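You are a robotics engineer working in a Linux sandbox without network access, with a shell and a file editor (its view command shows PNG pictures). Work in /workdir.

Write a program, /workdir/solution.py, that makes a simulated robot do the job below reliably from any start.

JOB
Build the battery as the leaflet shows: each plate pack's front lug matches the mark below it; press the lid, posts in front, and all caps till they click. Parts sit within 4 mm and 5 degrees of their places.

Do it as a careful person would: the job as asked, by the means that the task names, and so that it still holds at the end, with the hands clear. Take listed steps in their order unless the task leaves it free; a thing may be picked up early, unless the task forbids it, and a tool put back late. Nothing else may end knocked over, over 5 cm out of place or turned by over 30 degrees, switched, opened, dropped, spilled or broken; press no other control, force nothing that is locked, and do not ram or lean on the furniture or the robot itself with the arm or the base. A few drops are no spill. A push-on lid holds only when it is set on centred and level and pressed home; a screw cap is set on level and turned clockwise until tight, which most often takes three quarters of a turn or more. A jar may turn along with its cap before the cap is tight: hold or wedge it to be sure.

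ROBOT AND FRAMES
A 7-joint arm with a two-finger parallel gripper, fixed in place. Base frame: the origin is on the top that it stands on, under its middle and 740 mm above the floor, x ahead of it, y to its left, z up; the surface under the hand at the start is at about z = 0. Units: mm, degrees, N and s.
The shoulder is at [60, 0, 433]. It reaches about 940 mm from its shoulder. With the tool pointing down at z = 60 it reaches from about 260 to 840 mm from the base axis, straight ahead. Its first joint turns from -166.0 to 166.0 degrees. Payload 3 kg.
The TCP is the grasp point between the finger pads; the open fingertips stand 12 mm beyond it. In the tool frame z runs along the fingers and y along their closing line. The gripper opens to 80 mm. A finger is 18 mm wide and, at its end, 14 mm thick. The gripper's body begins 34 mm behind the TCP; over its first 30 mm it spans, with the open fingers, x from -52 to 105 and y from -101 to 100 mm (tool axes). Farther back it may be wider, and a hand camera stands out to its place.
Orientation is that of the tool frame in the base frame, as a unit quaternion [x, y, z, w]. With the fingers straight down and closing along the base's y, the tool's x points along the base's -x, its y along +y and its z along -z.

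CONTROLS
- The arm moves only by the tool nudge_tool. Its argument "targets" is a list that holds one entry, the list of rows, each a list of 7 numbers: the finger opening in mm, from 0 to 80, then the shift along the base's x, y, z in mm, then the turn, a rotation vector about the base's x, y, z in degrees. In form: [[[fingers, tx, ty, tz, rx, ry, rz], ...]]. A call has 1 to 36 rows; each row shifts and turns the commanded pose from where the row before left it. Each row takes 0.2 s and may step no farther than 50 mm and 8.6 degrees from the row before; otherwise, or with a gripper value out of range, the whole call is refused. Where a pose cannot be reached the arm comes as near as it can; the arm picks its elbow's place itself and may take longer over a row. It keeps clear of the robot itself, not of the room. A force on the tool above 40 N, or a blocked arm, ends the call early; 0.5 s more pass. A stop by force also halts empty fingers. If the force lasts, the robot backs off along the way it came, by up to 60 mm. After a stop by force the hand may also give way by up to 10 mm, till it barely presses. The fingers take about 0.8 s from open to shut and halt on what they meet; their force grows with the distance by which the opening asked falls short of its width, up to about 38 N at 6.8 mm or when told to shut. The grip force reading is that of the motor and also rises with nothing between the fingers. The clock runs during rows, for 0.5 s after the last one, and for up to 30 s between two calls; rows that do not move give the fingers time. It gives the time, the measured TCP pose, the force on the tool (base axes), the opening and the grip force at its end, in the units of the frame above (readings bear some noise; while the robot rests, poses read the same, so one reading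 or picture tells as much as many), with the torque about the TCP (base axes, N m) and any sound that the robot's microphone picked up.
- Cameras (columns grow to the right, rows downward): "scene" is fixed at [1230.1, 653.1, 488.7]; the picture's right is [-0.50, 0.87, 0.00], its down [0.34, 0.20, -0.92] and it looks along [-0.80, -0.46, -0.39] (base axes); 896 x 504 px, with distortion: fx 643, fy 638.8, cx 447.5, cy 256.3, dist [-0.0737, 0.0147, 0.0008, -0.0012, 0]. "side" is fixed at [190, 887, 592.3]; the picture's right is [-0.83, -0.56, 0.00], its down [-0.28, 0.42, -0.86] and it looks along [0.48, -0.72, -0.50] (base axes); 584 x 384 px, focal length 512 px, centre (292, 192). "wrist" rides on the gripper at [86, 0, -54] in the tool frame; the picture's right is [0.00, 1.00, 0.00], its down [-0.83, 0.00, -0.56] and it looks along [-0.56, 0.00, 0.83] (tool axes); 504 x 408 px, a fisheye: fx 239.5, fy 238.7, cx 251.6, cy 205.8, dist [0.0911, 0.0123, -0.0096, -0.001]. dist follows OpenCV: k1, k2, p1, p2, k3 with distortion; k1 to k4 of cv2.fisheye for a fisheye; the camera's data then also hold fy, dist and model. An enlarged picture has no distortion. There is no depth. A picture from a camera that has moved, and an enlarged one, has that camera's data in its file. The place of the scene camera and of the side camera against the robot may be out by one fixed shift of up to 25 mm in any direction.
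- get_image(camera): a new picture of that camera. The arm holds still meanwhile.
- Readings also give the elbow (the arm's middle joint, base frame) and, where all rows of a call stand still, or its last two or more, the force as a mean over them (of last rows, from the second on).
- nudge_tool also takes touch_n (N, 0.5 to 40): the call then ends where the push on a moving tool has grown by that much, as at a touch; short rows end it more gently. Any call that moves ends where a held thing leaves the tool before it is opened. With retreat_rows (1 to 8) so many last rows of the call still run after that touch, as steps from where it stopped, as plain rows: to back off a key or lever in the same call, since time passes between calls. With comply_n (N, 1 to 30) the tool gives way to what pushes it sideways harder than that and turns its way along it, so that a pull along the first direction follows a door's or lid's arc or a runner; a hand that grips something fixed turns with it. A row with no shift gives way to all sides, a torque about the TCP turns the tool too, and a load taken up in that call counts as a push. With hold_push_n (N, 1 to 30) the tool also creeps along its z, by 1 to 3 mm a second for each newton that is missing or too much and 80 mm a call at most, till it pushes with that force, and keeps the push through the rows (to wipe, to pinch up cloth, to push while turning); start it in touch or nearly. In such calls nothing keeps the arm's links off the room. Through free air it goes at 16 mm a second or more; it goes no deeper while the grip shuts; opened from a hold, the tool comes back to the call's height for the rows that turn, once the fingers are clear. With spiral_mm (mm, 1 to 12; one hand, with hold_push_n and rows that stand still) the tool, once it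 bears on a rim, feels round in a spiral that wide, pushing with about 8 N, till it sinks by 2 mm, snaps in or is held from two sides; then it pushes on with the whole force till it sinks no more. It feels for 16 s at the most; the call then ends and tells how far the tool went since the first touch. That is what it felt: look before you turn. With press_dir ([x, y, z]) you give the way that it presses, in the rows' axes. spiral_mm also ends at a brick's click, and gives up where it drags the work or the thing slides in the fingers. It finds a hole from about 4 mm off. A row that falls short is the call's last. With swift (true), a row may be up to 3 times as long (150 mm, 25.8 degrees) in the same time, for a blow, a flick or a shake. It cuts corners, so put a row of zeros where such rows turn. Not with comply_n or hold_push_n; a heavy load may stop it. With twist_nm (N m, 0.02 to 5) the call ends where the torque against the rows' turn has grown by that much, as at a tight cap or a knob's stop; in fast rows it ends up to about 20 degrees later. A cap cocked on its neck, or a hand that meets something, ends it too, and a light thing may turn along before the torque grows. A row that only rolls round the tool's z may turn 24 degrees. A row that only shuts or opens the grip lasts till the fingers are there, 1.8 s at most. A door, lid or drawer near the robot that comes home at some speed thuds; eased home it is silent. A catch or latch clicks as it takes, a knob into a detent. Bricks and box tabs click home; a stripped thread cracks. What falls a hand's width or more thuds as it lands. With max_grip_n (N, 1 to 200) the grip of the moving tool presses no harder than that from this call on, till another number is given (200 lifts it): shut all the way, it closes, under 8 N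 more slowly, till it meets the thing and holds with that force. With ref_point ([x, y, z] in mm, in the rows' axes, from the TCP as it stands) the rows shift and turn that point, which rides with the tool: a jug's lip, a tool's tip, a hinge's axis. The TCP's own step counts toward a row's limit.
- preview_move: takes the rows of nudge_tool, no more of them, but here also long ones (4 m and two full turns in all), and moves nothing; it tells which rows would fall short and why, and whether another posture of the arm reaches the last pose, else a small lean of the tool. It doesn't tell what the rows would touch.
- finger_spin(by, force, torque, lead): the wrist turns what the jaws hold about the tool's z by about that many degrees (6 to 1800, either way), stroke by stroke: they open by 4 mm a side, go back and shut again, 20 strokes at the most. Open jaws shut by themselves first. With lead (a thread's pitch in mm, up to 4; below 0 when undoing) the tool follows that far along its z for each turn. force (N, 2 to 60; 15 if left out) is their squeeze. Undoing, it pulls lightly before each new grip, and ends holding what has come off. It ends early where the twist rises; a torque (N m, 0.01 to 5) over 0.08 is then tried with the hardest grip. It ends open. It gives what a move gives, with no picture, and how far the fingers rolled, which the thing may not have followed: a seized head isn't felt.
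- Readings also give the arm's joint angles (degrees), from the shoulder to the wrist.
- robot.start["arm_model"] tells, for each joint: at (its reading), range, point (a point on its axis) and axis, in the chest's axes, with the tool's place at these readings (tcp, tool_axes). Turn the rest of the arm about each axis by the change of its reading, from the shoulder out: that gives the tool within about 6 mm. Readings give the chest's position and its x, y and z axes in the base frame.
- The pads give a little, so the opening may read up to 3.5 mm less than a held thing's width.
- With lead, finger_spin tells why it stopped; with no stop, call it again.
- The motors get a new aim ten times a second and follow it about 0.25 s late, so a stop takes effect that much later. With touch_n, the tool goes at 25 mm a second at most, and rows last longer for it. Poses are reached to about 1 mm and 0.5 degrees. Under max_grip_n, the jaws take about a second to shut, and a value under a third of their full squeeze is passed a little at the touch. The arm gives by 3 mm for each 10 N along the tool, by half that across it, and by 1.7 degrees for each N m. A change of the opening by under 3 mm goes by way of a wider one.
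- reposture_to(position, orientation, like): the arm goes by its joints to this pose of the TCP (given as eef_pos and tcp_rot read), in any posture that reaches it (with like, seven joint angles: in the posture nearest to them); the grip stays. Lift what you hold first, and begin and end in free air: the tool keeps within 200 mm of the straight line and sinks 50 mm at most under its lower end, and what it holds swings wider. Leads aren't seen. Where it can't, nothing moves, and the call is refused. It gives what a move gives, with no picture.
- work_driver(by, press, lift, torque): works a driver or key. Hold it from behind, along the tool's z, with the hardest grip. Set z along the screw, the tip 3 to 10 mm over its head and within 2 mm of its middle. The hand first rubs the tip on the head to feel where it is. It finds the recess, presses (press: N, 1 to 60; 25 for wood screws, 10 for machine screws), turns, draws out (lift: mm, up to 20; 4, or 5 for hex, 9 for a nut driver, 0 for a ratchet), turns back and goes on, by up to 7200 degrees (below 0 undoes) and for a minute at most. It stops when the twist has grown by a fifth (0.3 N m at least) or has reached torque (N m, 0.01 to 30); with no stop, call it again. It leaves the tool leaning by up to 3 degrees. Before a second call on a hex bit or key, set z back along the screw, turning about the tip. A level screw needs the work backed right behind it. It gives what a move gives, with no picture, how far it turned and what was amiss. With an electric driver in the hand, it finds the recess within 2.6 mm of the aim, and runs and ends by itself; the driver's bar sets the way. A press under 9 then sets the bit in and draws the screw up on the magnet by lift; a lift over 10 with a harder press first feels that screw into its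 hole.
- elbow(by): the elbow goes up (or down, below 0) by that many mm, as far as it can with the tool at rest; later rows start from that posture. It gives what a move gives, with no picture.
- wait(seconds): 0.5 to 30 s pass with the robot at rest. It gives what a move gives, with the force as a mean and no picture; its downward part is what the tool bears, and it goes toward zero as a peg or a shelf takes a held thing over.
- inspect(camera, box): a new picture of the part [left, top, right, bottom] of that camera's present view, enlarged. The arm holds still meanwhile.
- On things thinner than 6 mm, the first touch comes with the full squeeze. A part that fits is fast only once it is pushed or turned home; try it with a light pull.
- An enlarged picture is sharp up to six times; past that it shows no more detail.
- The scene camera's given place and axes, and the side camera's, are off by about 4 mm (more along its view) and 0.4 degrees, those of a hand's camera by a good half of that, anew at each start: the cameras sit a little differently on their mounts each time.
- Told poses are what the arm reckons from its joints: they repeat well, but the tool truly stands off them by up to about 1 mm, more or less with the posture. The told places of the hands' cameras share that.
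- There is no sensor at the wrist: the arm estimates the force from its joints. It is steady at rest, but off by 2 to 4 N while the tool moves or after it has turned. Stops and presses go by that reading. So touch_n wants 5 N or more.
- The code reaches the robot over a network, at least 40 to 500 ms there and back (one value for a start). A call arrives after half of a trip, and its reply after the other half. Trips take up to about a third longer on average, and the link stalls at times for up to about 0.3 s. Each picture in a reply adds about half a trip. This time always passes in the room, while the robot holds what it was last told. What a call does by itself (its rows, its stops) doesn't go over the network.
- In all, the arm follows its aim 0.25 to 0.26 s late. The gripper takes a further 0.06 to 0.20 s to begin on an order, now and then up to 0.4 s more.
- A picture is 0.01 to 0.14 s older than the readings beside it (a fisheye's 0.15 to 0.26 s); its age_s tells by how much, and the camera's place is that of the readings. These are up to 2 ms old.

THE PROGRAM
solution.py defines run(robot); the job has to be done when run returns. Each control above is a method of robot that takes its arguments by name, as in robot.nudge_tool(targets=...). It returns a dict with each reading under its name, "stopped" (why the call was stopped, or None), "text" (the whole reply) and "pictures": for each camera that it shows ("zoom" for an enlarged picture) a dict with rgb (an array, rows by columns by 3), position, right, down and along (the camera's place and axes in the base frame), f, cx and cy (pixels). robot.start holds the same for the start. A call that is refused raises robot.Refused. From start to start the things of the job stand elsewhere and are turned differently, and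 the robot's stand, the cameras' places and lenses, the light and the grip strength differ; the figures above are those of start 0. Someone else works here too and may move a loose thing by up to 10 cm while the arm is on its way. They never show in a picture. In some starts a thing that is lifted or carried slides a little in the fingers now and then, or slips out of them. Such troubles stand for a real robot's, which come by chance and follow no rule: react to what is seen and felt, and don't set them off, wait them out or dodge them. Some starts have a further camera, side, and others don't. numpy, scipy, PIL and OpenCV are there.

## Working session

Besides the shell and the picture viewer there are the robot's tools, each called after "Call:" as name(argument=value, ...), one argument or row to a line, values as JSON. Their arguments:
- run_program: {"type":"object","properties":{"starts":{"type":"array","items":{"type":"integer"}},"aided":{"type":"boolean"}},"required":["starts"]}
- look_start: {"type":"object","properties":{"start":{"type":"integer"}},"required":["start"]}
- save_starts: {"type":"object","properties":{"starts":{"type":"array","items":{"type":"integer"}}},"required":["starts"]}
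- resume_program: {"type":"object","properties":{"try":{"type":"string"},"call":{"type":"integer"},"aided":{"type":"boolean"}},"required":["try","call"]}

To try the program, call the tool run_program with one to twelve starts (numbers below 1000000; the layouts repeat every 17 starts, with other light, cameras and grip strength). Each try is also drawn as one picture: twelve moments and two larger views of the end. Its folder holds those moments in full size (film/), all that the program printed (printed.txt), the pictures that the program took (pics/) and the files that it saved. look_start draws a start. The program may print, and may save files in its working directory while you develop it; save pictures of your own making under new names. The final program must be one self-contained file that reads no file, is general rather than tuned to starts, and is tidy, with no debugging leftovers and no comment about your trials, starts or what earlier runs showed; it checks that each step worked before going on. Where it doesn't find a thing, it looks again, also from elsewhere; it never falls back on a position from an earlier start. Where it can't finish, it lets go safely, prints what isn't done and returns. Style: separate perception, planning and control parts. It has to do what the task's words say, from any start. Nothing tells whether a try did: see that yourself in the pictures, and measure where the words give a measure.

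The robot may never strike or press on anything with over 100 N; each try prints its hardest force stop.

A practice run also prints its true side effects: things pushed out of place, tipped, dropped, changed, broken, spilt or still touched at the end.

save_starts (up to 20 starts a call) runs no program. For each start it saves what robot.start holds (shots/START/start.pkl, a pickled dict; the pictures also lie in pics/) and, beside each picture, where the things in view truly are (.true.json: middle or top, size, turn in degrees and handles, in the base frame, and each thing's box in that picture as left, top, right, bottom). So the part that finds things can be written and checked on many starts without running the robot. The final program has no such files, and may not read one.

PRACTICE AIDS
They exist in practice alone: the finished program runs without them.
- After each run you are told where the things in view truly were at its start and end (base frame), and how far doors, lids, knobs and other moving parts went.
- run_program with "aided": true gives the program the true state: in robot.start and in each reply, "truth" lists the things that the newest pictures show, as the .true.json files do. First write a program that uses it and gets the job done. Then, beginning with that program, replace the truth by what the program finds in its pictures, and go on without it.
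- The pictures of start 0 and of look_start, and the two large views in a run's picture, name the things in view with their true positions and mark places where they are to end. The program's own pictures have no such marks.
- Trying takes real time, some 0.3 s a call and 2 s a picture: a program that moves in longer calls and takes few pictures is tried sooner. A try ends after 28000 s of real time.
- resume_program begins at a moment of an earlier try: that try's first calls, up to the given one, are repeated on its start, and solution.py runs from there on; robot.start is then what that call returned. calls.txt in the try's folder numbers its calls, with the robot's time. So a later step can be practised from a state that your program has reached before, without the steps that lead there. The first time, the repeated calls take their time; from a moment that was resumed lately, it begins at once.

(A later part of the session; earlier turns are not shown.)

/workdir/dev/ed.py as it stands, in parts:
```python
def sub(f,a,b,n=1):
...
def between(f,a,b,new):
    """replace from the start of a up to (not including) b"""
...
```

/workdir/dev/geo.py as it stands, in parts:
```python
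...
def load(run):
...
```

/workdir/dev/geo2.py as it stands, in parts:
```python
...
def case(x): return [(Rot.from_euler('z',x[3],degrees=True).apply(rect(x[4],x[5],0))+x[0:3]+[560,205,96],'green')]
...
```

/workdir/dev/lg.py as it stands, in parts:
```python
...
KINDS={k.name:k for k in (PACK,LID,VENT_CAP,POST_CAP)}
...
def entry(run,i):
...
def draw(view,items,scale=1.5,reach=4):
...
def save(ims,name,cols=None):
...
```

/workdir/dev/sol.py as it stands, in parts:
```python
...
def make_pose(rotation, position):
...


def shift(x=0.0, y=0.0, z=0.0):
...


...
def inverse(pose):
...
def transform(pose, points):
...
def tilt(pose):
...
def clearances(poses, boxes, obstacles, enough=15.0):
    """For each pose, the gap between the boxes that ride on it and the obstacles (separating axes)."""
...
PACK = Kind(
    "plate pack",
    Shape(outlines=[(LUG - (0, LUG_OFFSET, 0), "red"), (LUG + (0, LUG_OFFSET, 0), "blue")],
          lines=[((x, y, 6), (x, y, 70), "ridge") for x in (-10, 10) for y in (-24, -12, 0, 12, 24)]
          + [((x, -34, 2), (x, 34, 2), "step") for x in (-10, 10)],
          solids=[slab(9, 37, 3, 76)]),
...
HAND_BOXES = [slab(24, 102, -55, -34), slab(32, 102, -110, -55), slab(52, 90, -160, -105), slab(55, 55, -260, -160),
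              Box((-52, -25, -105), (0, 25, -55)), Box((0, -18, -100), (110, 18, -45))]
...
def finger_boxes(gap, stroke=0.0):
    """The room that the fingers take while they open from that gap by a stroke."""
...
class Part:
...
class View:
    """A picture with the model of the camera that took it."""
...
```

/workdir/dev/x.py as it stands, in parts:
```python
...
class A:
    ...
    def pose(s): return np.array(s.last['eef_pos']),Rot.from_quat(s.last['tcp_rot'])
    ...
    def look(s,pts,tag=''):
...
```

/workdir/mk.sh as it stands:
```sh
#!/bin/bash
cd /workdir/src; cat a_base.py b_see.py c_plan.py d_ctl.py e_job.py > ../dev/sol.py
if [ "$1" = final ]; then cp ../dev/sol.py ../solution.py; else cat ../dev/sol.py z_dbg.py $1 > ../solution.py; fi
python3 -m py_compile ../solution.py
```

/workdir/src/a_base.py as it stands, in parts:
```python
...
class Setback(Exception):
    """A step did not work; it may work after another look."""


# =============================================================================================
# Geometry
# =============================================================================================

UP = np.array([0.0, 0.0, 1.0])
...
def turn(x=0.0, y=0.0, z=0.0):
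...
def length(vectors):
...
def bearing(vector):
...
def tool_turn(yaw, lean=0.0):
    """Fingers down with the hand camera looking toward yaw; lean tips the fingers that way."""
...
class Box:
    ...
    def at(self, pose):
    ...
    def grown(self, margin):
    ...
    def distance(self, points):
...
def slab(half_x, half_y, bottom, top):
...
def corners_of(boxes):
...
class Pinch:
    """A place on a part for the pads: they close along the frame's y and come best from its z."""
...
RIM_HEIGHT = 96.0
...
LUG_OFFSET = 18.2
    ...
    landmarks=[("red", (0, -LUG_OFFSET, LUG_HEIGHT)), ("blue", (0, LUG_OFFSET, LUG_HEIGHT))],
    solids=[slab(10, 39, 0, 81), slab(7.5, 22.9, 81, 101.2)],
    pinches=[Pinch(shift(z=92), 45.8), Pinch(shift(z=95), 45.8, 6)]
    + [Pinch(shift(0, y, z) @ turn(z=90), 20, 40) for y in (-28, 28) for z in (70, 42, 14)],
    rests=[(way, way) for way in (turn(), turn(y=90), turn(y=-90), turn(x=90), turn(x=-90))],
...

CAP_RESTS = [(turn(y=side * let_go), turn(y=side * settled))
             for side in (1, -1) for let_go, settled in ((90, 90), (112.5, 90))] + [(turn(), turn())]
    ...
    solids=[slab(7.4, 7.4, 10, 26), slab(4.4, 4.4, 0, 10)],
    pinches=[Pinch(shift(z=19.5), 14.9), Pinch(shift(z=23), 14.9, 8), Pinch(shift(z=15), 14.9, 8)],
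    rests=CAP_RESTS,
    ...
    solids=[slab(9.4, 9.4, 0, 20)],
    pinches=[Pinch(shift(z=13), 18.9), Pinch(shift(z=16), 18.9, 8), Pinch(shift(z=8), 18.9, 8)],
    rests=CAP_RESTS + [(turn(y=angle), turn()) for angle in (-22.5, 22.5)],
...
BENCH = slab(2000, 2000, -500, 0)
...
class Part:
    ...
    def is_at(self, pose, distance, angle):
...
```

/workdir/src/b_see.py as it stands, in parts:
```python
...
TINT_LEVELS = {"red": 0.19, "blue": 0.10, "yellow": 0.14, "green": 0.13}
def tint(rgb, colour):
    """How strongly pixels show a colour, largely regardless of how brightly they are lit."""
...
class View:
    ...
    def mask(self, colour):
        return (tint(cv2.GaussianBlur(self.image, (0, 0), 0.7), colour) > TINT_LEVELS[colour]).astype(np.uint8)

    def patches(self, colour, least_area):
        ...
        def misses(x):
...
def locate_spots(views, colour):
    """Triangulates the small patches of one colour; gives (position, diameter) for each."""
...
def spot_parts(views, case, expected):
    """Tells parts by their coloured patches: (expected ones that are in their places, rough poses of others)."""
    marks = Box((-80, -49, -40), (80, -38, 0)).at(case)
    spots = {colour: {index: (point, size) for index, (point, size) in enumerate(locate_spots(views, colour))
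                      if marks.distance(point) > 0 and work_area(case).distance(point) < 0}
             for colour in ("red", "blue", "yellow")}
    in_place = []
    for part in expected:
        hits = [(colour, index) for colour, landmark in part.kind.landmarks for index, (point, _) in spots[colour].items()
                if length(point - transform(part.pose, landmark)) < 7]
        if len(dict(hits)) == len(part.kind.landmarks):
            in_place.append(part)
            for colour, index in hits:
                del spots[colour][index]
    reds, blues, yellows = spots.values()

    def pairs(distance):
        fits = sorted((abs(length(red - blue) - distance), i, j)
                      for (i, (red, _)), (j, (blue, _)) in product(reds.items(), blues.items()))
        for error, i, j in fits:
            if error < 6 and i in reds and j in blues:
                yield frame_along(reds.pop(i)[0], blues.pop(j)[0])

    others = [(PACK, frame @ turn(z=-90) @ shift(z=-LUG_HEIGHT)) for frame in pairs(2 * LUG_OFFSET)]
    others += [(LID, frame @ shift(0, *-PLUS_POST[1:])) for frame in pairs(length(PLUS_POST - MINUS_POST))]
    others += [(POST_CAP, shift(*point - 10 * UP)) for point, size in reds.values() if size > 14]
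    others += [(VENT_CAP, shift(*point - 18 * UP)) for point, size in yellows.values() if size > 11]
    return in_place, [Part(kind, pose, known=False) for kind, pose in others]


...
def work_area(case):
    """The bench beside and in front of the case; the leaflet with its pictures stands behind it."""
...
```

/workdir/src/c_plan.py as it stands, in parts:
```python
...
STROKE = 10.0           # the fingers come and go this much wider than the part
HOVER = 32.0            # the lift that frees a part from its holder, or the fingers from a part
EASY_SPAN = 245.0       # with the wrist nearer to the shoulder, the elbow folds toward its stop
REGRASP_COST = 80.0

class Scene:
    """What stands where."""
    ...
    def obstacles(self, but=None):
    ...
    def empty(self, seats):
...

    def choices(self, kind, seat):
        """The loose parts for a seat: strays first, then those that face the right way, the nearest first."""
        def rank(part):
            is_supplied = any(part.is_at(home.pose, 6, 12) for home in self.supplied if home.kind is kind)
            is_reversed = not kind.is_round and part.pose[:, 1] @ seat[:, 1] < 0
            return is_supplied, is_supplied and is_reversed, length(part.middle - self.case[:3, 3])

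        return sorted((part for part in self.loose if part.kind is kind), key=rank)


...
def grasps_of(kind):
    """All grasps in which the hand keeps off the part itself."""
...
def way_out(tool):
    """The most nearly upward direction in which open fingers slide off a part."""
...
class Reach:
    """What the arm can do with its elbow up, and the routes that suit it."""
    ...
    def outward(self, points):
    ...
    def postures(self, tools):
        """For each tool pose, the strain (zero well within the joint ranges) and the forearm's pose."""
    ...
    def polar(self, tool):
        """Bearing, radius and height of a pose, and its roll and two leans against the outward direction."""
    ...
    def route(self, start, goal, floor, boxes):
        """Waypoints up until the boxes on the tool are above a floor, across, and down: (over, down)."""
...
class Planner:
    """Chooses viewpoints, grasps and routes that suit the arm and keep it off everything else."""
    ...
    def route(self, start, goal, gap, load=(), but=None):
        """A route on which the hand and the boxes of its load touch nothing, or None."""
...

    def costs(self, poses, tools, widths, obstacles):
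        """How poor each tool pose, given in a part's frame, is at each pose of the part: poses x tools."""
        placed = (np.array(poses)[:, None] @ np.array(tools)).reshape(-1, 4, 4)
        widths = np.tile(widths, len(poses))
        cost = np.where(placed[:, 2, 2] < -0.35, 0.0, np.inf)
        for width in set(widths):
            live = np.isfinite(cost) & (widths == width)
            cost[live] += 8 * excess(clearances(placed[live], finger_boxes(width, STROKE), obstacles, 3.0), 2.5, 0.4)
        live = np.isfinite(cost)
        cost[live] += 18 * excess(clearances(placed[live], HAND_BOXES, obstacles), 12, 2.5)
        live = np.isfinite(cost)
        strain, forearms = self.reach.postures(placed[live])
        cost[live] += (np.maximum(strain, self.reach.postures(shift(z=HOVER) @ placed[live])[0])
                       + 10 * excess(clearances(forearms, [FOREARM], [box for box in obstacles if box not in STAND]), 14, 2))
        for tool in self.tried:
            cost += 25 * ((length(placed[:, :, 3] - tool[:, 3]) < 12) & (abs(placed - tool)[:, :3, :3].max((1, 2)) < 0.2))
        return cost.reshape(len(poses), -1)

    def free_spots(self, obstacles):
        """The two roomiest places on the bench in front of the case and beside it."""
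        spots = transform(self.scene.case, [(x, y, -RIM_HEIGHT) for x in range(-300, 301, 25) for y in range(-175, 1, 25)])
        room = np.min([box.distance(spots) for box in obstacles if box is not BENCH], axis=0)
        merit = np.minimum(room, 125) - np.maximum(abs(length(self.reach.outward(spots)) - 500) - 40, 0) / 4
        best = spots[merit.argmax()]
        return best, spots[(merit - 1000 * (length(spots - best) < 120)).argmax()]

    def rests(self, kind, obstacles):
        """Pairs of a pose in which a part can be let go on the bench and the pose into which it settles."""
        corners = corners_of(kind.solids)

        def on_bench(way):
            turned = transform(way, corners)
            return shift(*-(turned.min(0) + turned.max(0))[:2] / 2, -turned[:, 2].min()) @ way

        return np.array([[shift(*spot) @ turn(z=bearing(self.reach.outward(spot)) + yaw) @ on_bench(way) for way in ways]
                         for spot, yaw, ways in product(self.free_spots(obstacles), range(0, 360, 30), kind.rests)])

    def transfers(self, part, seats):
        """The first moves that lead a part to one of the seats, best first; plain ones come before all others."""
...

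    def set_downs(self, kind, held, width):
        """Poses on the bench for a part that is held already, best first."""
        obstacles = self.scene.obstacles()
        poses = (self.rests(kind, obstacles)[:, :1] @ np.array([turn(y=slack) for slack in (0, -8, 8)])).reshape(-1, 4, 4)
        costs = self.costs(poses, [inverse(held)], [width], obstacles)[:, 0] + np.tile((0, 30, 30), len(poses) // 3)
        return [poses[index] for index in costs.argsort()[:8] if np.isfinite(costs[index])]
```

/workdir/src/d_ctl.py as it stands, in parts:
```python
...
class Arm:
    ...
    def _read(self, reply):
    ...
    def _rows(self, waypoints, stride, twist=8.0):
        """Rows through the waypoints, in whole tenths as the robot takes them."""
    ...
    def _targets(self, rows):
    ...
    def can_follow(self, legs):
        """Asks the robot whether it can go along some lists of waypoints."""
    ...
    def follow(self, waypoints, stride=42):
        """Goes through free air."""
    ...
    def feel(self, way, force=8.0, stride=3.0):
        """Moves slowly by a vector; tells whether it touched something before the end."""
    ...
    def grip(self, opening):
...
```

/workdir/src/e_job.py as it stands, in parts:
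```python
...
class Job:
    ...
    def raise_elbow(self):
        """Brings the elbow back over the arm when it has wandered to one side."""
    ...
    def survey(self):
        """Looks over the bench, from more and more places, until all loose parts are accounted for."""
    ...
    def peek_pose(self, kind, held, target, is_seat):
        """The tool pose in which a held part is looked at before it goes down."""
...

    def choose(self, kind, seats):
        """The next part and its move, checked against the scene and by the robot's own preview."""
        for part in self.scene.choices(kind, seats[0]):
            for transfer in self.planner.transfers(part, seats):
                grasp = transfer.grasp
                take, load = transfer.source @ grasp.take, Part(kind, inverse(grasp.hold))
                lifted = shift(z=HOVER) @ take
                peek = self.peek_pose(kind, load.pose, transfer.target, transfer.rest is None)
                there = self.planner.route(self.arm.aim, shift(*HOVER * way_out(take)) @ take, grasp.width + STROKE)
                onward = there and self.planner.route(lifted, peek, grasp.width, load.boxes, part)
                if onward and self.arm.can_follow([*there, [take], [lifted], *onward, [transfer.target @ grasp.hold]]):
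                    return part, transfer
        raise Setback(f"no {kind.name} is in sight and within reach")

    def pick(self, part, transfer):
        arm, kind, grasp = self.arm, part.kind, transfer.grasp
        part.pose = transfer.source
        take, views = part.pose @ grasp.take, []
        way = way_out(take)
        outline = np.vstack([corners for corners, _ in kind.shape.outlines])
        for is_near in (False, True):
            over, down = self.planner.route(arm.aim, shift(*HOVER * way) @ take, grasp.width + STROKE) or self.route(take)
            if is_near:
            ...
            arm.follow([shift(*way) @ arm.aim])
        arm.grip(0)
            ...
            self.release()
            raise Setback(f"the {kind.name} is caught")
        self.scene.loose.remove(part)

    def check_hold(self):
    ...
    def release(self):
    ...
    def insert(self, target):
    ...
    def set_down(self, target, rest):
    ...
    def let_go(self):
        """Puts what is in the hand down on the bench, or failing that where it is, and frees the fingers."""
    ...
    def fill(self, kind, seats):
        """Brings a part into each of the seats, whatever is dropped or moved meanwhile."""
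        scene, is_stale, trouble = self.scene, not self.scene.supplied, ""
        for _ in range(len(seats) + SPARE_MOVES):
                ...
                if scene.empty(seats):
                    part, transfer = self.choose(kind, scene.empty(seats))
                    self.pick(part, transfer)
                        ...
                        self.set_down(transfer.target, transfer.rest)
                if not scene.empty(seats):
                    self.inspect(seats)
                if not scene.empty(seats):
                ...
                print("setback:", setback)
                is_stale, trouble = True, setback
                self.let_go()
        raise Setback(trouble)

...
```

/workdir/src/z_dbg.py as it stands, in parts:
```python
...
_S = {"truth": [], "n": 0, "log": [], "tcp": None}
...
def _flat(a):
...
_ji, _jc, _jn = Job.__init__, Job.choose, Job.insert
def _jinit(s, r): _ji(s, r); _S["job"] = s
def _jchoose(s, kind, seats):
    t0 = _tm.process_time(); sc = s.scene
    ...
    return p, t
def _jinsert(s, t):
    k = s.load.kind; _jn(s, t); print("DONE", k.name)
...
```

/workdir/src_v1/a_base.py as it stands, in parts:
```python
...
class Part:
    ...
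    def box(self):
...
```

Call:
run_program(
  starts=[4,13],
  aided=true,
)

```text
start 4: the program ran to its end; ended at 586 s after 328 calls; force stops 0; side effects: none; picture: runs/014_start4/film.png
truly, at the start (base frame, mm): plate pack middle [835.0, 105.0, 57.0], turned 180.0 degrees; plate pack middle [785.0, 105.0, 57.0], turned 180.0 degrees; plate pack middle [735.0, 105.0, 57.0], turned 180.0 degrees; plate pack middle [385.0, 105.0, 57.0], turned 0.0 degrees; plate pack middle [335.0, 105.0, 57.0], turned 0.0 degrees; plate pack middle [285.0, 105.0, 57.0], turned 0.0 degrees; battery lid middle [781.0, 274.0, 22.0], turned -53.0 degrees; vent cap middle [335.0, 260.0, 21.0], turned 180.0 degrees; vent cap middle [295.0, 260.0, 21.0], turned 180.0 degrees; vent cap middle [255.0, 260.0, 21.0], turned 180.0 degrees; vent cap middle [335.0, 220.0, 21.0], turned 180.0 degrees; vent cap middle [295.0, 220.0, 21.0], turned 180.0 degrees; vent cap middle [255.0, 220.0, 21.0], turned 180.0 degrees; plus post cap middle [442.0, 333.0, 10.0], turned 105.0 degrees; leaflet middle [571.0, -99.0, 133.0], turned 175.0 degrees
truly, at the end (base frame, mm): plate pack middle [622.0, 206.0, 62.0], turned 180.0 degrees; plate pack middle [573.0, 205.0, 62.0], turned 180.0 degrees; plate pack middle [524.0, 205.0, 62.0], turned 180.0 degrees; plate pack middle [499.0, 205.0, 62.0], turned 0.0 degrees; plate pack middle [549.0, 205.0, 62.0], turned 0.0 degrees; plate pack middle [597.0, 205.0, 62.0], turned 0.0 degrees; battery lid middle [561.0, 206.0, 112.0], turned 180.0 degrees; vent cap middle [524.0, 206.0, 136.0], turned 178.0 degrees; vent cap middle [573.0, 206.0, 136.0], turned 170.0 degrees; vent cap middle [622.0, 206.0, 136.0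], turned 157.0 degrees; vent cap middle [500.0, 206.0, 136.0], turned 158.0 degrees; vent cap middle [549.0, 206.0, 136.0], turned 174.0 degrees; vent cap middle [598.0, 206.0, 136.0], turned 159.0 degrees; plus post cap middle [619.0, 239.0, 129.0], turned 102.0 degrees; battery case middle [560.0, 205.0, 52.0], turned 180.0 degrees; leaflet middle [571.0, -99.0, 133.0], turned 175.0 degrees

start 13: the program ran to its end; ended at 1257 s after 614 calls; force stops 0; side effects: none; picture: runs/014_start13/film.png
truly, at the start (base frame, mm): plate pack middle [799.0, 382.0, 57.0], turned -135.0 degrees; plate pack middle [764.0, 346.0, 57.0], turned -135.0 degrees; plate pack middle [728.0, 311.0, 57.0], turned -135.0 degrees; plate pack middle [481.0, 64.0, 57.0], turned 45.0 degrees; plate pack middle [445.0, 28.0, 57.0], turned 45.0 degrees; plate pack middle [410.0, -7.0, 57.0], turned 45.0 degrees; battery lid middle [686.0, 564.0, 22.0], turned -127.0 degrees; vent cap middle [336.0, 138.0, 21.0], turned -135.0 degrees; vent cap middle [308.0, 110.0, 21.0], turned -135.0 degrees; vent cap middle [279.0, 81.0, 21.0], turned -135.0 degrees; vent cap middle [364.0, 110.0, 21.0], turned -135.0 degrees; vent cap middle [336.0, 81.0, 21.0], turned -135.0 degrees; vent cap middle [308.0, 53.0, 21.0], turned -135.0 degrees; plus post cap middle [413.0, 377.0, 10.0], turned 179.0 degrees; battery case middle [534.0, 258.0, 52.0], turned -135.0 degrees
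truly, at the end (base frame, mm): plate pack middle [578.0, 301.0, 62.0], turned -135.0 degrees; plate pack middle [542.0, 266.0, 62.0], turned -135.0 degrees; plate pack middle [508.0, 232.0, 62.0], turned -135.0 degrees; plate pack middle [492.0, 215.0, 62.0], turned 45.0 degrees; plate pack middle [385.0, 304.0, 10.0], turned 48.0 degrees; plate pack middle [526.0, 249.0, 62.0], turned 45.0 degrees; battery lid middle [686.0, 564.0, 22.0], turned -127.0 degrees; vent cap middle [336.0, 138.0, 21.0], turned -135.0 degrees; vent cap middle [308.0, 110.0, 21.0], turned -135.0 degrees; vent cap middle [279.0, 81.0, 21.0], turned -135.0 degrees; vent cap middle [364.0, 110.0, 21.0], turned -135.0 degrees; vent cap middle [336.0, 81.0, 21.0], turned -135.0 degrees; vent cap middle [308.0, 53.0, 21.0], turned -135.0 degrees; plus post cap middle [413.0, 377.0, 10.0], turned 179.0 degrees; battery case middle [534.0, 258.0, 52.0], turned -135.0 degrees; leaflet middle [729.0, -33.0, 133.0], turned -133.0 degrees
```

```bash
cd /workdir && cat > sum.sh <<'E'
#!/bin/bash
for d in $(ls -dv /workdir/runs/$1_start${2:-*}); do f=$d/printed.txt; echo "== $(basename $d) $(grep -c '^DONE' $f) done; $(grep -c aimerr $f) aimerr; $(grep -c ' repos ' $f) repos; $(grep ^real $f)"; grep -E "setback|Not done|CRASH|Error|limit|blocked|fit_fallen|REST|DROP|left the|preview|CHOSE.*tilt [1-9]${X:+|$X}" $f | sed -E 's/ q\[[^]]*\] e\[[^]]*\]//; s/ nudge//; s/  +/ /g; s/the commanded pose.*//' | uniq | cut -c1-${W:-190} | head -${H:-30}; done
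E
./sum.sh 014; grep -E "CHOSE" runs/014_start4/printed.txt | sed -E 's/  +/ /g'| cut -c1-200
```

```text
== 014_start4 14 done; 0 aimerr; 12 repos; real 486 cpu 16
== 014_start13 5 done; 0 aimerr; 42 repos; real 1018 cpu 236
 #54 t89.3 n13 [648.6, 308.8, 232.7] F[0.1, -1.0, 0.1] g0.0/19.3 stopped in row 9: the held thing left the tool; 
setback: the arm was stopped on its way
fit_fallen[17] @79 (8.6s) support 0.80 plate pack mid [763.6 348.8 56.7] yaw -134.3 tilt 0.8 | ERR [ 0.6 1.8 -0.3] true yaw -134.0 tilt 0
fit_fallen[18] @86 (1.8s) support 0.26 vent cap mid [495. 245.3 105.6] yaw 52.0 tilt 0.4 | ERR [131. 135.3 84.6] true yaw -135.0 tilt 0
choose[19] CHOSE (0.1s) plate pack at [-226. 100.] tilt 1 w45.8 p[ 0. 0. 95.] cost 20 take [ 26. 782. 107. 19. 8. -22.] seat [ 29. 549. 113. 16. 6. -22.]
 #95 t168.8 n7 [761.4, 346.5, 138.0] F[0.9, -0.4, -0.3] g0.0/19.3 stopped in row 7: the held thing left the tool; 
setback: the plate pack slipped out
fit_fallen[23] @121 (8.5s) support 0.79 plate pack mid [763.9 348.4 56.8] yaw -134.0 tilt 1.9 | ERR [ 0.9 2.4 -0.2] true yaw -134.0 tilt 0
fit_fallen[24] @128 (1.7s) support 0.27 vent cap mid [495.9 245.8 106.1] yaw -150.2 tilt 4.1 | ERR [131.9 135.8 85.1] true yaw -135.0 tilt 0
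choose[25] CHOSE (0.1s) plate pack at [-226. 100.] tilt 2 w45.8 p[ 0. 0. 92.] cost 0 take [ 26. 784. 104. 200. 0. -2.] seat [ 29. 551. 110. 196. -0. 0.]
 #199 t375.9 n14 [523.7, 248.9, 228.3] F[-0.8, 0.6, -1.3] g0.0/19.5 stopped in row 14: the held thing left the tool; 
setback: the arm was stopped on its way
fit_fallen[47] @221 (7.6s) support 0.93 plate pack mid [475.3 122. 31.7] yaw 45.6 tilt 72.2 | ERR [-0.7 1. 0.7] true yaw 46.0 tilt 73
fit_fallen[48] @227 (1.5s) support 0.12 vent cap mid [523.4 278.7 115.3] yaw -141.9 tilt 56.8 | ERR [159.4 168.7 94.3] true yaw -135.0 tilt 0
fit_fallen[49] @233 (0.1s) support 0.00 vent cap mid [511.5 271.9 74.3] yaw 0.0 tilt 0.0 | ERR [147.5 161.9 53.3] true yaw -135.0 tilt 0
fit_fallen[50] @239 (0.2s) support 0.00 vent cap mid [587. 280.9 0.9] yaw 0.0 tilt 0.0 | ERR [223. 170.9 -20.1] true yaw -135.0 tilt 0
choose[51] CHOSE (8.4s) plate pack at [138. 56.] tilt 72 w45.8 p[ 0. 0. 92.] cost 40 take [ 13. 398. 52. 213. 7. -10.] REST 0 [ 49. 399. 96. 210. -30. 52.]
 #250 t484.1 n16 [322.1, 300.3, 227.1] F[-5.5, 0.5, 2.3] g0.0/19.4 stopped in row 16: the held thing left the tool; 
setback: the arm was stopped on its way
fit_fallen[55] @275 (2.5s) support 1.00 vent cap mid [307. 110.1 21.9] yaw 0.1 tilt 0.9 | ERR [-1. 0.1 0.9] true yaw -135.0 tilt 0
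fit_fallen[56] @282 (4.3s) support 0.95 plate pack mid [384.5 304.1 10.7] yaw 76.3 tilt 89.9 | ERR [-0.5 0.1 0.7] true yaw 48.0 tilt 90
fit_fallen[57] @288 (1.5s) support 0.16 vent cap mid [528.7 280.4 107.1] yaw -150.4 tilt 38.7 | ERR [164.7 170.4 86.1] true yaw -135.0 tilt 0
fit_fallen[58] @295 (1.8s) support 0.25 vent cap mid [491.3 242.1 117.4] yaw -135.2 tilt 139.3 | ERR [127.3 132.1 96.4] true yaw -135.0 tilt 0
fit_fallen[59] @301 (0.4s) support 0.75 vent cap mid [307.4 109.1 20.8] yaw 123.8 tilt 153.0 | ERR [-0.6 -0.9 -0.2] true yaw -135.0 tilt 0
choose[65] setback: no plate pack is in sight and within reach
fit_fallen[67] @340 (1.0s) support 1.00 vent cap mid [307.1 110.1 24.4] yaw -70.4 tilt 0.5 | ERR [-0.9 0.1 3.4] true yaw -135.0 tilt 0
fit_fallen[68] @346 (1.5s) support 0.25 vent cap mid [524.4 281.2 102.6] yaw -14.5 tilt 41.5 | ERR [160.4 171.2 81.6] true yaw -135.0 tilt 0
choose[69] setback: no plate pack is in sight and within reach
fit_fallen[71] @367 (1.2s) support 1.00 vent cap mid [307.2 110.4 26.2] yaw -75.7 tilt 0.7 | ERR [-0.8 0.4 5.2] true yaw -135.0 tilt 0
fit_fallen[72] @375 (1.0s) support 0.19 vent cap mid [544.6 268.5 99.3] yaw 116.6 tilt 36.7 | ERR [180.6 158.5 78.3] true yaw -135.0 tilt 0
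choose[8] CHOSE (0.4s) plate pack at [-176. 101.] tilt 0 w45.8 p[ 0. 0. 92.] cost 0 take [ 9. 683. 104. -9. -0. -0.] seat [ 24. 506. 110. -24. -0. -0.]
choose[13] CHOSE (0.1s) plate pack at [-226. 101.] tilt 0 w45.8 p[ 0. 0. 92.] cost 0 take [ 8. 732. 104. -8. -0. -0.] seat [ 22. 551. 110. -22. -0. -0.]
choose[18] CHOSE (0.1s) plate pack at [-274. 101.] tilt 0 w45.8 p[ 0. 0. 92.] cost 0 take [ 8. 780. 104. -8. -0. -0.] seat [ 20. 597. 110. -20. -0. -0.]
choose[26] CHOSE (0.1s) plate pack at [175. 101.] tilt 0 w45.8 p[ 0. 0. 92.] cost 0 take [ 18. 340. 104. -18. -0. -0.] seat [ 25. 484. 110. -25. -0. -0.]
choose[31] CHOSE (0.1s) plate pack at [224. 102.] tilt 0 w45.8 p[ 0. 0. 92.] cost 0 take [ 21. 294. 104. -21. -0. -0.] seat [ 23. 528. 110. -23. -0. -0.]
choose[36] CHOSE (0.1s) plate pack at [275. 102.] tilt 0 w45.8 p[ 0. 0. 92.] cost 8 take [ 25. 248. 106. -25. 3. 7.] seat [ 21. 575. 112. -21. 3. 7.]
choose[44] CHOSE (0.8s) lid at [-220. -68.] tilt 0 w28 p[ 0. 0. 37.] cost 4 take [ 21. 769. 43. 106. -7. -2.] seat [ 22. 540. 133. -22. 3. 7.]
choose[50] CHOSE (0.3s) vent cap at [224. -13.] tilt 0 w14.9 p[ 0. 0. 19.5] cost 0 take [ 39. 352. 34. 6. 0. -0.] seat [ 25. 484. 148. 5. 0. -0.]
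choose[55] CHOSE (0.2s) vent cap at [225. -54.] tilt 0 w14.9 p[ 0. 0. 19.5] cost 0 take [ 43. 378. 34. 1. 0. -0.] seat [ 24. 506. 148. 6. 0. -0.]
choose[62] CHOSE (0.2s) vent cap at [264. -13.] tilt 0 w14.9 p[ 0. 0. 19.5] cost 0 take [ 43. 321. 34. 2. 0. -0.] seat [ 23. 528. 148. 7. 0. -0.]
choose[67] CHOSE (0.2s) vent cap at [264. -53.] tilt 0 w14.9 p[ 0. 0. 19.5] cost 0 take [ 48. 350. 34. -3. -0. -0.] seat [ 22. 551. 148. 8. 0. -0.]
choose[72] CHOSE (0.2s) vent cap at [305. -13.] tilt 0 w14.9 p[ 0. 0. 19.5] cost 0 take [ 48. 293. 34. -4. -0. -0.] seat [ 21. 574. 148. 9. 0. -0.]
choose[77] CHOSE (0.2s) vent cap at [304. -54.] tilt 0 w14.9 p[ 0. 0. 19.5] cost 0 take [ 53. 325. 34. 7. 0. -0.] seat [ 20. 597. 148. 10. 0. -0.]
choose[88] CHOSE (0.2s) plus post cap at [ 117. -127.] tilt 0 w18.9 p[ 0. 0. 13.] cost 0 take [ 41. 506. 19. 49. 0. -0.] seat [ 23. 606. 138. 67. 0. -0.]
```

```bash
cd /workdir/dev && cat >> lg.py <<'E'
START=pickle.load(open('/workdir/shots/0/start.pkl','rb')); REACH=Reach(START)
CAM=inverse(make_pose(Rotation.from_quat(START['tcp_rot']).as_matrix(),START['eef_pos']))@View(START['pictures']['wrist']).pose
def scene_of(run,i):
    n,(kind,seats,case,fx,sup,loose,built,aim,tried),t=entry(run,i)
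    sc=Scene(case); sc.fixtures,sc.supplied,sc.loose,sc.built=fx,sup,loose,built
    pl=Planner(REACH,sc,CAM); pl.tried=tried
    return kind,seats,sc,pl,aim
def show(t):
    g=t.grasp
    return f"w{g.width} p{g.point} cost {g.cost:.0f} take {REACH.polar(t.source @ g.take).round()} {'seat' if t.rest is None else 'REST %.0f' % tilt(t.rest)} {REACH.polar(t.target @ g.hold).round()}"
E
cat > t7.py <<'E'
from lg import *
kind,seats,sc,pl,aim=scene_of((14,13),65)
for p in sc.loose: print(p.kind.name,transform(inverse(sc.case),p.middle),round(tilt(p.pose)))
part=sc.choices(kind,seats[0])[0]
obs=sc.obstacles(part)
print([transform(inverse(sc.case),s) for s in pl.free_spots(obs)])
for t in islice(pl.transfers(part,seats),6):
    take=t.source@t.grasp.take
    print(show(t), bool(pl.route(aim,shift(z=32)@take,t.grasp.width+10)), bool(pl.route(shift(z=32)@take,shift(z=25)@t.target@t.grasp.hold,t.grasp.width,Part(kind,inverse(t.grasp.hold)).boxes,part)))
E
python3 t7.py; grep -A3 "choose\[65\]" ../runs/014_start13/printed.txt | cut -c1-200; sed -n 300,320p ../runs/014_start13/calls.txt | tr '\n' ';'
```

```text
lid [-323.22 -107.88  -74.5 ] 0
plus post cap [   2.01 -169.69  -86.  ] 0
vent cap [225.83 -14.52 -75.  ] 0
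vent cap [225.35 -54.05 -75.  ] 0
vent cap [265.67 -13.84 -75.  ] 0
vent cap [305.74 -54.46 -75.  ] 0
vent cap [265.24 -55.16 -74.08] 1
vent cap [305.85 -14.33 -75.  ] 0
plate pack [  73.11 -137.16  -85.29] 90
vent cap [265.69 -54.16 -75.25] 153
[array([ 125., -175.,  -96.]), array([-125., -175.,  -96.])]
choose[65] setback: no plate pack is in sight and within reach
  #319 t637.5 nudge n6 [524.9, 250.1, 165.6] F[0.0, 0.6, -0.1] g55.9/0.1 q[30, 24, -1, 131, 2, 24, -18] e[237, 101, 688]   
  #320 t640.2 nudge n10 [666.6, 329.5, 300.1] F[0.0, 0.7, 0.7] g55.9/0.0 q[31, 43, -4, 71, 2, 80, -1] e[299, 139, 607]   
  #321 t641.5 nudge n1 [666.5, 329.4, 300.0] F[0.1, 0.7, 0.5] g79.9/0.0 q[31, 43, -4, 71, 2, 80, -1] e[299, 139, 607]   
300 586.4 s nudge_tool;301 586.6 s inspect;302 595.8 s preview_move;303 599.4 s nudge_tool;304 599.6 s inspect;305 601.2 s nudge_tool;306 601.5 s inspect;307 603.2 s nudge_tool;308 605.1 s nudge_tool;309 606.4 s nudge_tool;310 608.6 s nudge_tool;311 612.5 s nudge_tool;312 612.8 s inspect;313 614.1 s nudge_tool;314 615.9 s nudge_tool;315 622.8 s nudge_tool;316 624.1 s nudge_tool;317 625.5 s nudge_tool;318 627.2 s nudge_tool;319 637.5 s nudge_tool;320 640.2 s nudge_tool;
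```

```bash
cd /workdir/dev && cat >> lg.py <<'E'
def why(pl,part,n=12):
    obs=pl.scene.obstacles(part); G=grasps_of(part.kind); rows=[]
    for spin in part.kind.spins:
      for g in G:
        T=part.pose@spin@g.take
        if T[2,2]<-.35 and abs(T[2,1])<.5:
            f=clearances(T[None],finger_boxes(g.width,STROKE),obs)[0]
            if f>0.4: rows.append((g.width,g.point,round(g.cost),REACH.polar(T).round(),round(f,1),round(clearances(T[None],HAND_BOXES,obs)[0],1),REACH.postures(T[None])[0][0].round()))
    print(len(rows))
    for r in sorted(rows,key=lambda r:-r[5])[:n]: print(*r)
E
cat > t7.py <<'E'
from lg import *
kind,seats,sc,pl,aim=scene_of((14,13),65)
part=sc.choices(kind,seats[0])[0]
print(inverse(sc.case)@part.pose)
why(pl,part)
n,a,t=entry((14,13),56); ims=[draw(v,[(PACK.shape,part.pose)],0.6) for v in a[0]]
n,a,t=entry((14,13),57); ims+=[draw(v,[],0.6) for v in a[0]]
save(ims,'v1.png',3)
E
python3 t7.py
```

```text
[[  -0.      0.01   -1.    123.7 ]
 [  -0.     -1.     -0.01 -136.42]
 [  -1.      0.      0.    -85.36]
 [   0.      0.      0.      1.  ]]
67
45.8 [ 0.  0. 95.] 46 [ 43. 491.  20.   3.  -2.  37.] 2.0 -7.7 0.0
45.8 [ 0.  0. 95.] 46 [ 43. 491.  20. 183.  -2.  37.] 2.0 -7.7 5.0
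45.8 [ 0.  0. 92.] 40 [ 43. 490.  18.   3.  -1.  30.] 2.8 -7.8 0.0
45.8 [ 0.  0. 92.] 50 [ 43. 493.  17.   3.  -1.  22.] 1.2 -7.8 0.0
45.8 [ 0.  0. 92.] 50 [ 43. 493.  17. 183.  -1.  22.] 1.2 -7.8 5.0
45.8 [ 0.  0. 92.] 40 [ 43. 490.  18. 183.  -1.  30.] 2.8 -7.8 5.0
45.8 [ 0.  0. 95.] 46 [ 43. 492.  16.   3.  -1.  22.] 1.8 -7.8 0.0
45.8 [ 0.  0. 95.] 50 [ 43. 492.  18.   3.  -1.  22.] 2.5 -7.8 0.0
45.8 [ 0.  0. 95.] 60 [ 43. 495.  17.   3.  -1.  15.] 1.7 -7.8 0.0
45.8 [ 0.  0. 95.] 60 [ 43. 495.  17. 183.  -1.  15.] 1.7 -7.8 5.0
45.8 [ 0.  0. 95.] 46 [ 43. 492.  16. 183.  -1.  22.] 1.8 -7.8 5.0
45.8 [ 0.  0. 95.] 50 [ 43. 492.  18. 183.  -1.  22.] 2.5 -7.8 5.0
```

View /workdir/pics/v1.png

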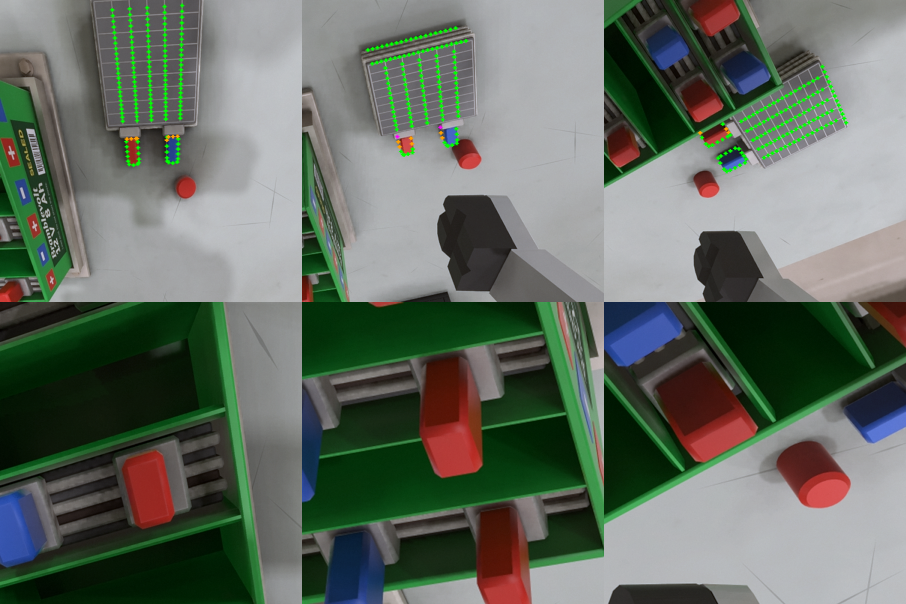

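```bash
cd /workdir/dev && cat > e5.py <<'E'
from ed import *
sub('a_base.py','''    + [Pinch(shift(0, y, z) @ turn(z=90), 20, 40)''','''    + [Pinch(shift(0, y, 93), 9.4, 60) for y in (-LUG_OFFSET, LUG_OFFSET)]
    + [Pinch(shift(0, y, z) @ turn(z=90), 20, 40)''')
sub('a_base.py','solids=[slab(10, 39, 0, 81), slab(7.5, 22.9, 81, 101.2)],','solids=[slab(10, 39, 0, 75.5), slab(10, 28, 75, 81)]\n    + [slab(7.5, 4.7, 81, 101.2).at(shift(y=y)) for y in (-LUG_OFFSET, LUG_OFFSET)],')
sub('a_base.py','Pinch(shift(z=15), 14.9, 8)],','Pinch(shift(z=15), 14.9, 8),\n             Pinch(shift(z=13) @ END_TO_END, 26, 40)],')
sub('a_base.py','Pinch(shift(z=8), 18.9, 8)],','Pinch(shift(z=8), 18.9, 8),\n             Pinch(shift(z=10) @ END_TO_END, 20, 40)],')
sub('a_base.py','CAP_RESTS = [','END_TO_END = turn(z=90) @ turn(x=90)\nCAP_RESTS = [')
sub('b_see.py','''        return (tint(cv2.GaussianBlur(self.image, (0, 0), 0.7), colour) > TINT_LEVELS[colour]).astype(np.uint8)
''','''        mask = (tint(cv2.GaussianBlur(self.image, (0, 0), 0.7), colour) > TINT_LEVELS[colour]).astype(np.uint8)
        if colour == "yellow":      # red beside green blurs into a thin yellow seam
            mask = cv2.morphologyEx(mask, cv2.MORPH_OPEN, cv2.getStructuringElement(cv2.MORPH_ELLIPSE, (5, 5)))
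        return mask
''')
sub('b_see.py','''        hits = [(colour, index) for colour, landmark in part.kind.landmarks for index, (point, _) in spots[colour].items()
                if length(point - transform(part.pose, landmark)) < 7]
        if len(dict(hits)) == len(part.kind.landmarks):
            in_place.append(part)
            for colour, index in hits:
                del spots[colour][index]
''','''        misses = {(colour, index): length(point - transform(part.pose, landmark))
                  for colour, landmark in part.kind.landmarks for index, (point, _) in spots[colour].items()}
        if len({colour for (colour, _), miss in misses.items() if miss < 7}) == len(part.kind.landmarks):
            in_place.append(part)
            for (colour, index), miss in misses.items():
                if miss < 13:
                    del spots[colour][index]
''')
between('c_plan.py','    def free_spots(','    def rests(','''    def roominess(self, points, obstacles):
        """How well the hand can get at a part at each of these points of the bench."""
        points = points * (1, 1, 0) + 10 * UP
        room = np.min([box.distance(points) for box in obstacles if box is not BENCH], axis=0)
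        past_front = FRONT_LINE - transform(inverse(self.scene.case), points)[:, 1]
        return (np.minimum(room, 125) - 3 * np.maximum(past_front, 0)
                - np.maximum(abs(length(self.reach.outward(points)) - 520) - 40, 0) / 4)

    def free_spots(self, obstacles):
        """The two roomiest places on the bench in front of the case and beside it."""
        spots = transform(self.scene.case, [(x, y, -RIM_HEIGHT) for x in range(-300, 301, 25) for y in range(FRONT_LINE, 1, 25)])
        merit = self.roominess(spots, obstacles)
        best = spots[merit.argmax()]
        return best, spots[(merit - 1000 * (length(spots - best) < 120)).argmax()]

''')
sub('c_plan.py','REGRASP_COST = 80.0','FRONT_LINE = -175       # in the case\'s frame; no part is put nearer to the bench\'s edge\nREGRASP_COST = 80.0')
sub('c_plan.py','''    def set_downs(self''','''    def shoves(self, part):
        """Ways to push a part toward the open bench with shut fingers, best first: (tool pose, shift)."""
        obstacles, corners = self.scene.obstacles(part), corners_of(part.boxes) - part.middle
        yaws = bearing(self.scene.case[:, 0]) + np.arange(0, 360, 15)
        turns = np.array([tool_turn(yaw, lean) for yaw, lean in product(yaws, (0, 22, -25, -45, -58))])
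        tips = corners_of(finger_boxes(0)[:2]) @ turns[:, :3, :3].transpose(0, 2, 1)
        body, options = [box.grown(-1.5).at(shift(z=1)) for box in part.boxes], []
        for yaw in yaws:
            ahead, aside = turn(z=yaw)[:3, :2].T
            is_free = clearances(np.array([shift(*far * ahead) for far in range(10, 111, 10)]), body, obstacles) > 0
            for far, share in product(range(30, 10 * np.append(is_free, False).argmin() + 1, 40), (0, -0.6, 0.6, -1.1, 1.1)):
                tools = turns.copy()
                tools[:, :3, 3] = (part.middle + np.outer((corners @ ahead).min() - 4 - (tips @ ahead).max(1), ahead)
                                   + np.outer(share * (corners @ aside).max() - 8 * turns[:, :3, 2] @ aside, aside)
                                   + np.outer(corners[:, 2].min() + 3 - tips[:, :, 2].min(1), UP))
                path = [shift(*stage * far * ahead) for stage in (0, 0.5, 1)]
                costs = self.costs(path, tools, np.zeros(len(tools)), obstacles, stroke=0).max(0) + 20 * turns[:, 2, 2]
                gain = self.roominess(part.middle + far * ahead[None], obstacles)[0]
                if (abs(share) - 1) * (corners @ aside).max() < 2:
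                    options.append((costs.min() + 40 * abs(share) - gain, tools[costs.argmin()], far * ahead))
        return [(tool, way) for cost, tool, way in sorted(options, key=lambda option: option[0])[:12] if np.isfinite(cost)]

    def set_downs(self''')
sub('c_plan.py','def costs(self, poses, tools, widths, obstacles):','def costs(self, poses, tools, widths, obstacles, stroke=STROKE):')
sub('c_plan.py','finger_boxes(width, STROKE), obstacles, 3.0)','finger_boxes(width, stroke), obstacles, 3.0)')
# job
between('e_job.py','    def choose(self','    def pick(','''    def choose(self, part, seats):
        """The best move for a part that the scene and the robot's own preview allow, or None."""
        for transfer in self.planner.transfers(part, seats):
            grasp = transfer.grasp
            take, load = transfer.source @ grasp.take, Part(part.kind, inverse(grasp.hold))
            lifted = shift(z=HOVER) @ take
            peek = self.peek_pose(part.kind, load.pose, transfer.target, transfer.rest is None)
            there = self.planner.route(self.arm.aim, shift(*HOVER * way_out(take)) @ take, grasp.width + STROKE)
            onward = there and self.planner.route(lifted, peek, grasp.width, load.boxes, part)
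            if onward and self.arm.can_follow([*there, [take], [lifted], *onward, [transfer.target @ grasp.hold]]):
                return transfer
        return None

    def shove(self, part):
        """Pushes a part that cannot be grasped toward the open bench; tells whether there was a way to."""
        arm = self.arm
        for tool, way in self.planner.shoves(part):
            route = self.planner.route(arm.aim, shift(z=HOVER) @ tool, 0)
            if route and arm.can_follow([*route, [tool], [shift(*way) @ tool]]):
                self.planner.tried.append(tool)
                arm.follow(route[0])
                self.raise_elbow()
                arm.grip(1)
                arm.follow(route[1], stride=32)
                part.known = False
                if arm.feel(-HOVER * UP):
                    arm.follow([shift(z=2) @ arm.aim])
                arm.feel(way, 15, stride=4)
                self.release()
                return True
        return False

    def move_one(self, kind, seats):
        """Brings one part to a seat, or a step nearer to it."""
        for part in self.scene.choices(kind, seats[0]):
            transfer = self.choose(part, seats)
            if transfer:
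                self.pick(part, transfer)
                if transfer.rest is None:
                    return self.insert(transfer.target)
                return self.set_down(transfer.target, transfer.rest)
            if not self.scene.is_in_holder(part) and self.shove(part):
                return self.survey()
        raise Deadlock(f"no {kind.name} is in sight and within reach")

''')
between('e_job.py','''                    part, transfer = self.choose(kind, scene.empty(seats))''','''                if not scene.empty(seats):
                    self.inspect''','''                    self.move_one(kind, scene.empty(seats))
''')
sub('e_job.py','''scene, is_stale, trouble = self.scene, not self.scene.supplied, ""''','''scene, is_stale, setbacks = self.scene, not self.scene.supplied, []''')
sub('e_job.py','''                is_stale, trouble = True, setback
                self.let_go()
        raise Setback(trouble)''','''                is_stale = True
                setbacks.append(setback)
                self.let_go()
                if sum(isinstance(setback, Deadlock) for setback in setbacks) == 3:
                    raise
        raise Setback(f"the {kind.name} could not be fitted in many tries")''')
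sub('a_base.py','''    """A step did not work; it may work after another look."""
''','''    """A step did not work; it may work after another look."""


class Deadlock(Setback):
    """There is nothing to try as things are seen to stand."""
''')
sub('e_job.py','''            raise Setback(f"the {kind.name} is caught")
''','''            raise Setback(f"the {kind.name} is caught")
        self.planner.tried.pop()
''')
between('c_plan.py','    def choices(self','        return sorted((part for part in self.loose','''    def is_in_holder(self, part):
        return bool(part.kind.holder) and any(part.is_at(home.pose, 6, 12) for home in self.supplied)

    def choices(self, kind, seat):
        """The loose parts for a seat: strays first, then those that face the right way, the nearest first."""
        def rank(part):
            is_tidy = self.is_in_holder(part)
            is_reversed = not kind.is_round and part.pose[:, 1] @ seat[:, 1] < 0
            return is_tidy, is_tidy and is_reversed, length(part.middle - self.case[:3, 3])

''')
between('z_dbg.py','def _jchoose','def _jinsert','''def _jchoose(s, p, seats):
    t0 = _tm.process_time(); sc = s.scene; kind = p.kind
    _S["log"].append(("choose", _pk.dumps(_flat([sc.loose.index(p), list(seats), sc.case, sc.fixtures, sc.supplied, sc.loose, sc.built, s.arm.aim, s.planner.tried])), _S["truth"], _S["n"]))
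    i = len(_S['log']) - 1; t = _jc(s, p, seats)
    h = f"[{i}] ({_tm.process_time() - t0:.0f}s) {kind.name} at {(transform(inverse(sc.case), p.middle) + 96 * UP).round()} tilt {tilt(p.pose):.0f} to {bearing((inverse(sc.case) @ p.pose)[:, 2]):.0f}"
    if t:
        g = t.grasp; print(f"CHOSE{h} w{g.width} p{g.point} cost {g.cost:.0f} take {s.reach.polar(t.source @ g.take).round()[1:]} {'seat' if t.rest is None else 'REST %.0f' % tilt(t.rest)} {s.reach.polar(t.target @ g.hold).round()[1:]}")
    else: print(f"NOPLAN{h}")
    return t
_js = Job.shove
def _jshove(s, p):
    t0 = _tm.process_time(); r = _js(s, p); print(f"SHOVE {r} ({_tm.process_time() - t0:.0f}s)"); return r
Job.shove = _jshove
''')
E
python3 e5.py; cat > ../src/x2.py <<'E'

# fault injection for practice: let go at a random row of a carry
import random as _rd
_P = {"plate pack": 0.3, "lid": 0.5, "vent cap": 0.5, "plus post cap": 0.7}
_ji2 = Job.insert
def _jins2(s, target):
    k = s.load.kind; arm = s.arm
    if "rng" not in _S: _S["rng"] = _rd.Random(int(abs(s.scene.case[:3, 3]).sum() * 1000)); _S["drops"] = 0
    if _S["rng"].random() < _P[k.name] and _S.get("last") != len(s.scene.built):
        _S["last"] = len(s.scene.built)
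        rows = arm._rows(sum(s.route(s.peek_pose(k, s.load.pose, target, True)), []), 42) + [np.zeros(6)]
        n = min(_S["rng"].randrange(len(rows)), 33); T = arm._targets(rows[:n + 2])
        for r in T[0][n:]: r[0] = min(80, s.grasp.width + 14)
        arm._read(arm.robot.nudge_tool(targets=T)); arm.aim = arm.pose; arm.opening = arm.gap
        print("DROP", k.name, "at", (transform(inverse(s.scene.case), transform(arm.pose, s.load.middle)) + 96 * UP).round())
        raise Setback("dropped")
    _ji2(s, target)
Job.insert = _jins2
E
cd ..; sed -i 's/|REST|DROP|/|REST|DROP|NOPLAN|SHOVE|/' sum.sh; ./mk.sh x2.py; cd dev; cat > t7.py <<'E'
from lg import *
import time
kind,seats,sc,pl,aim=scene_of((14,13),65)
part=sc.choices(kind,seats[0])[0]
t=time.time()
for tr in islice(pl.transfers(part,seats),2): print(show(tr))
print(time.time()-t); t=time.time()
for tool,way in pl.shoves(part)[:3]: print(transform(inverse(sc.case),tool[:3,3]),REACH.polar(tool),way@sc.case[:3,:3])
print(time.time()-t)
for run,i in (((11,12),18),((11,12),32),((11,16),44),((11,19),22),((14,13),46),((14,13),54),((14,4),7)):
    n,a,t=entry(run,i); assert n=='spot_parts'
    ip,o=spot_parts(a[0],a[1],[])
    print(run,i,[(k.name,sum(p.kind is k for p in o)) for k in KINDS.values()], sorted(round(s,1) for p,s in locate_spots(a[0],'yellow') if work_area(a[1]).distance(p)<0))
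E
python3 t7.py
```

```text
w9.4 p[ 0.  18.2 93. ] cost 100 take [ 46. 489.  16. 180.  -0.  22.] REST 0 [ 46. 399.  95.   3.  -3.  67.]
w9.4 p[ 0.  18.2 93. ] cost 104 take [ 46. 490.  18. 180.  -0.  22.] REST 0 [ 48. 413.  96.  60. -59.  33.]
13.031232118606567
[  7.45 -99.25 -80.39] [ 39.16 513.04  15.61 -84.05  -0.    -0.  ] [ 60.62 -35.     0.  ]
[   0.12 -117.6   -80.39] [ 41.26 518.77  15.61 -71.15  -0.    -0.  ] [28.98 -7.76  0.  ]
[   0.12 -117.6   -80.39] [ 41.26 518.77  15.61 -71.15  -0.    -0.  ] [ 67.61 -18.12   0.  ]
12.49417519569397
(11, 12) 18 [('plate pack', 6), ('lid', 1), ('vent cap', 6), ('plus post cap', 1)] [np.float64(13.3), np.float64(13.4), np.float64(13.5), np.float64(13.8), np.float64(14.4), np.float64(14.6)]
(11, 12) 32 [('plate pack', 5), ('lid', 1), ('vent cap', 6), ('plus post cap', 1)] [np.float64(13.4), np.float64(13.7), np.float64(14.1), np.float64(14.2), np.float64(14.3), np.float64(14.8)]
(11, 16) 44 [('plate pack', 0), ('lid', 1), ('vent cap', 6), ('plus post cap', 1)] [np.float64(15.1), np.float64(15.4), np.float64(15.4), np.float64(15.9), np.float64(19.2), np.float64(20.2)]
(11, 19) 22 [('plate pack', 5), ('lid', 1), ('vent cap', 6), ('plus post cap', 1)] [np.float64(14.3), np.float64(14.3), np.float64(14.6), np.float64(15.0), np.float64(15.1), np.float64(15.3)]
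(14, 13) 46 [('plate pack', 6), ('lid', 1), ('vent cap', 6), ('plus post cap', 1)] [np.float64(14.7), np.float64(14.9), np.float64(15.0), np.float64(15.2), np.float64(15.5), np.float64(15.7)]
(14, 13) 54 [('plate pack', 6), ('lid', 1), ('vent cap', 6), ('plus post cap', 1)] [np.float64(13.5), np.float64(14.7), np.float64(14.7), np.float64(15.1), np.float64(15.2), np.float64(15.6)]
(14, 4) 7 [('plate pack', 6), ('lid', 1), ('vent cap', 6), ('plus post cap', 1)] [np.float64(14.4), np.float64(14.4), np.float64(14.5), np.float64(14.9), np.float64(15.3), np.float64(15.6)]
```

```bash
cd /workdir/dev && sed -i 's/    return kind,seats,sc,pl,aim/    return loose[kind],seats,sc,pl,aim/' lg.py
```

```text
(no output)
```

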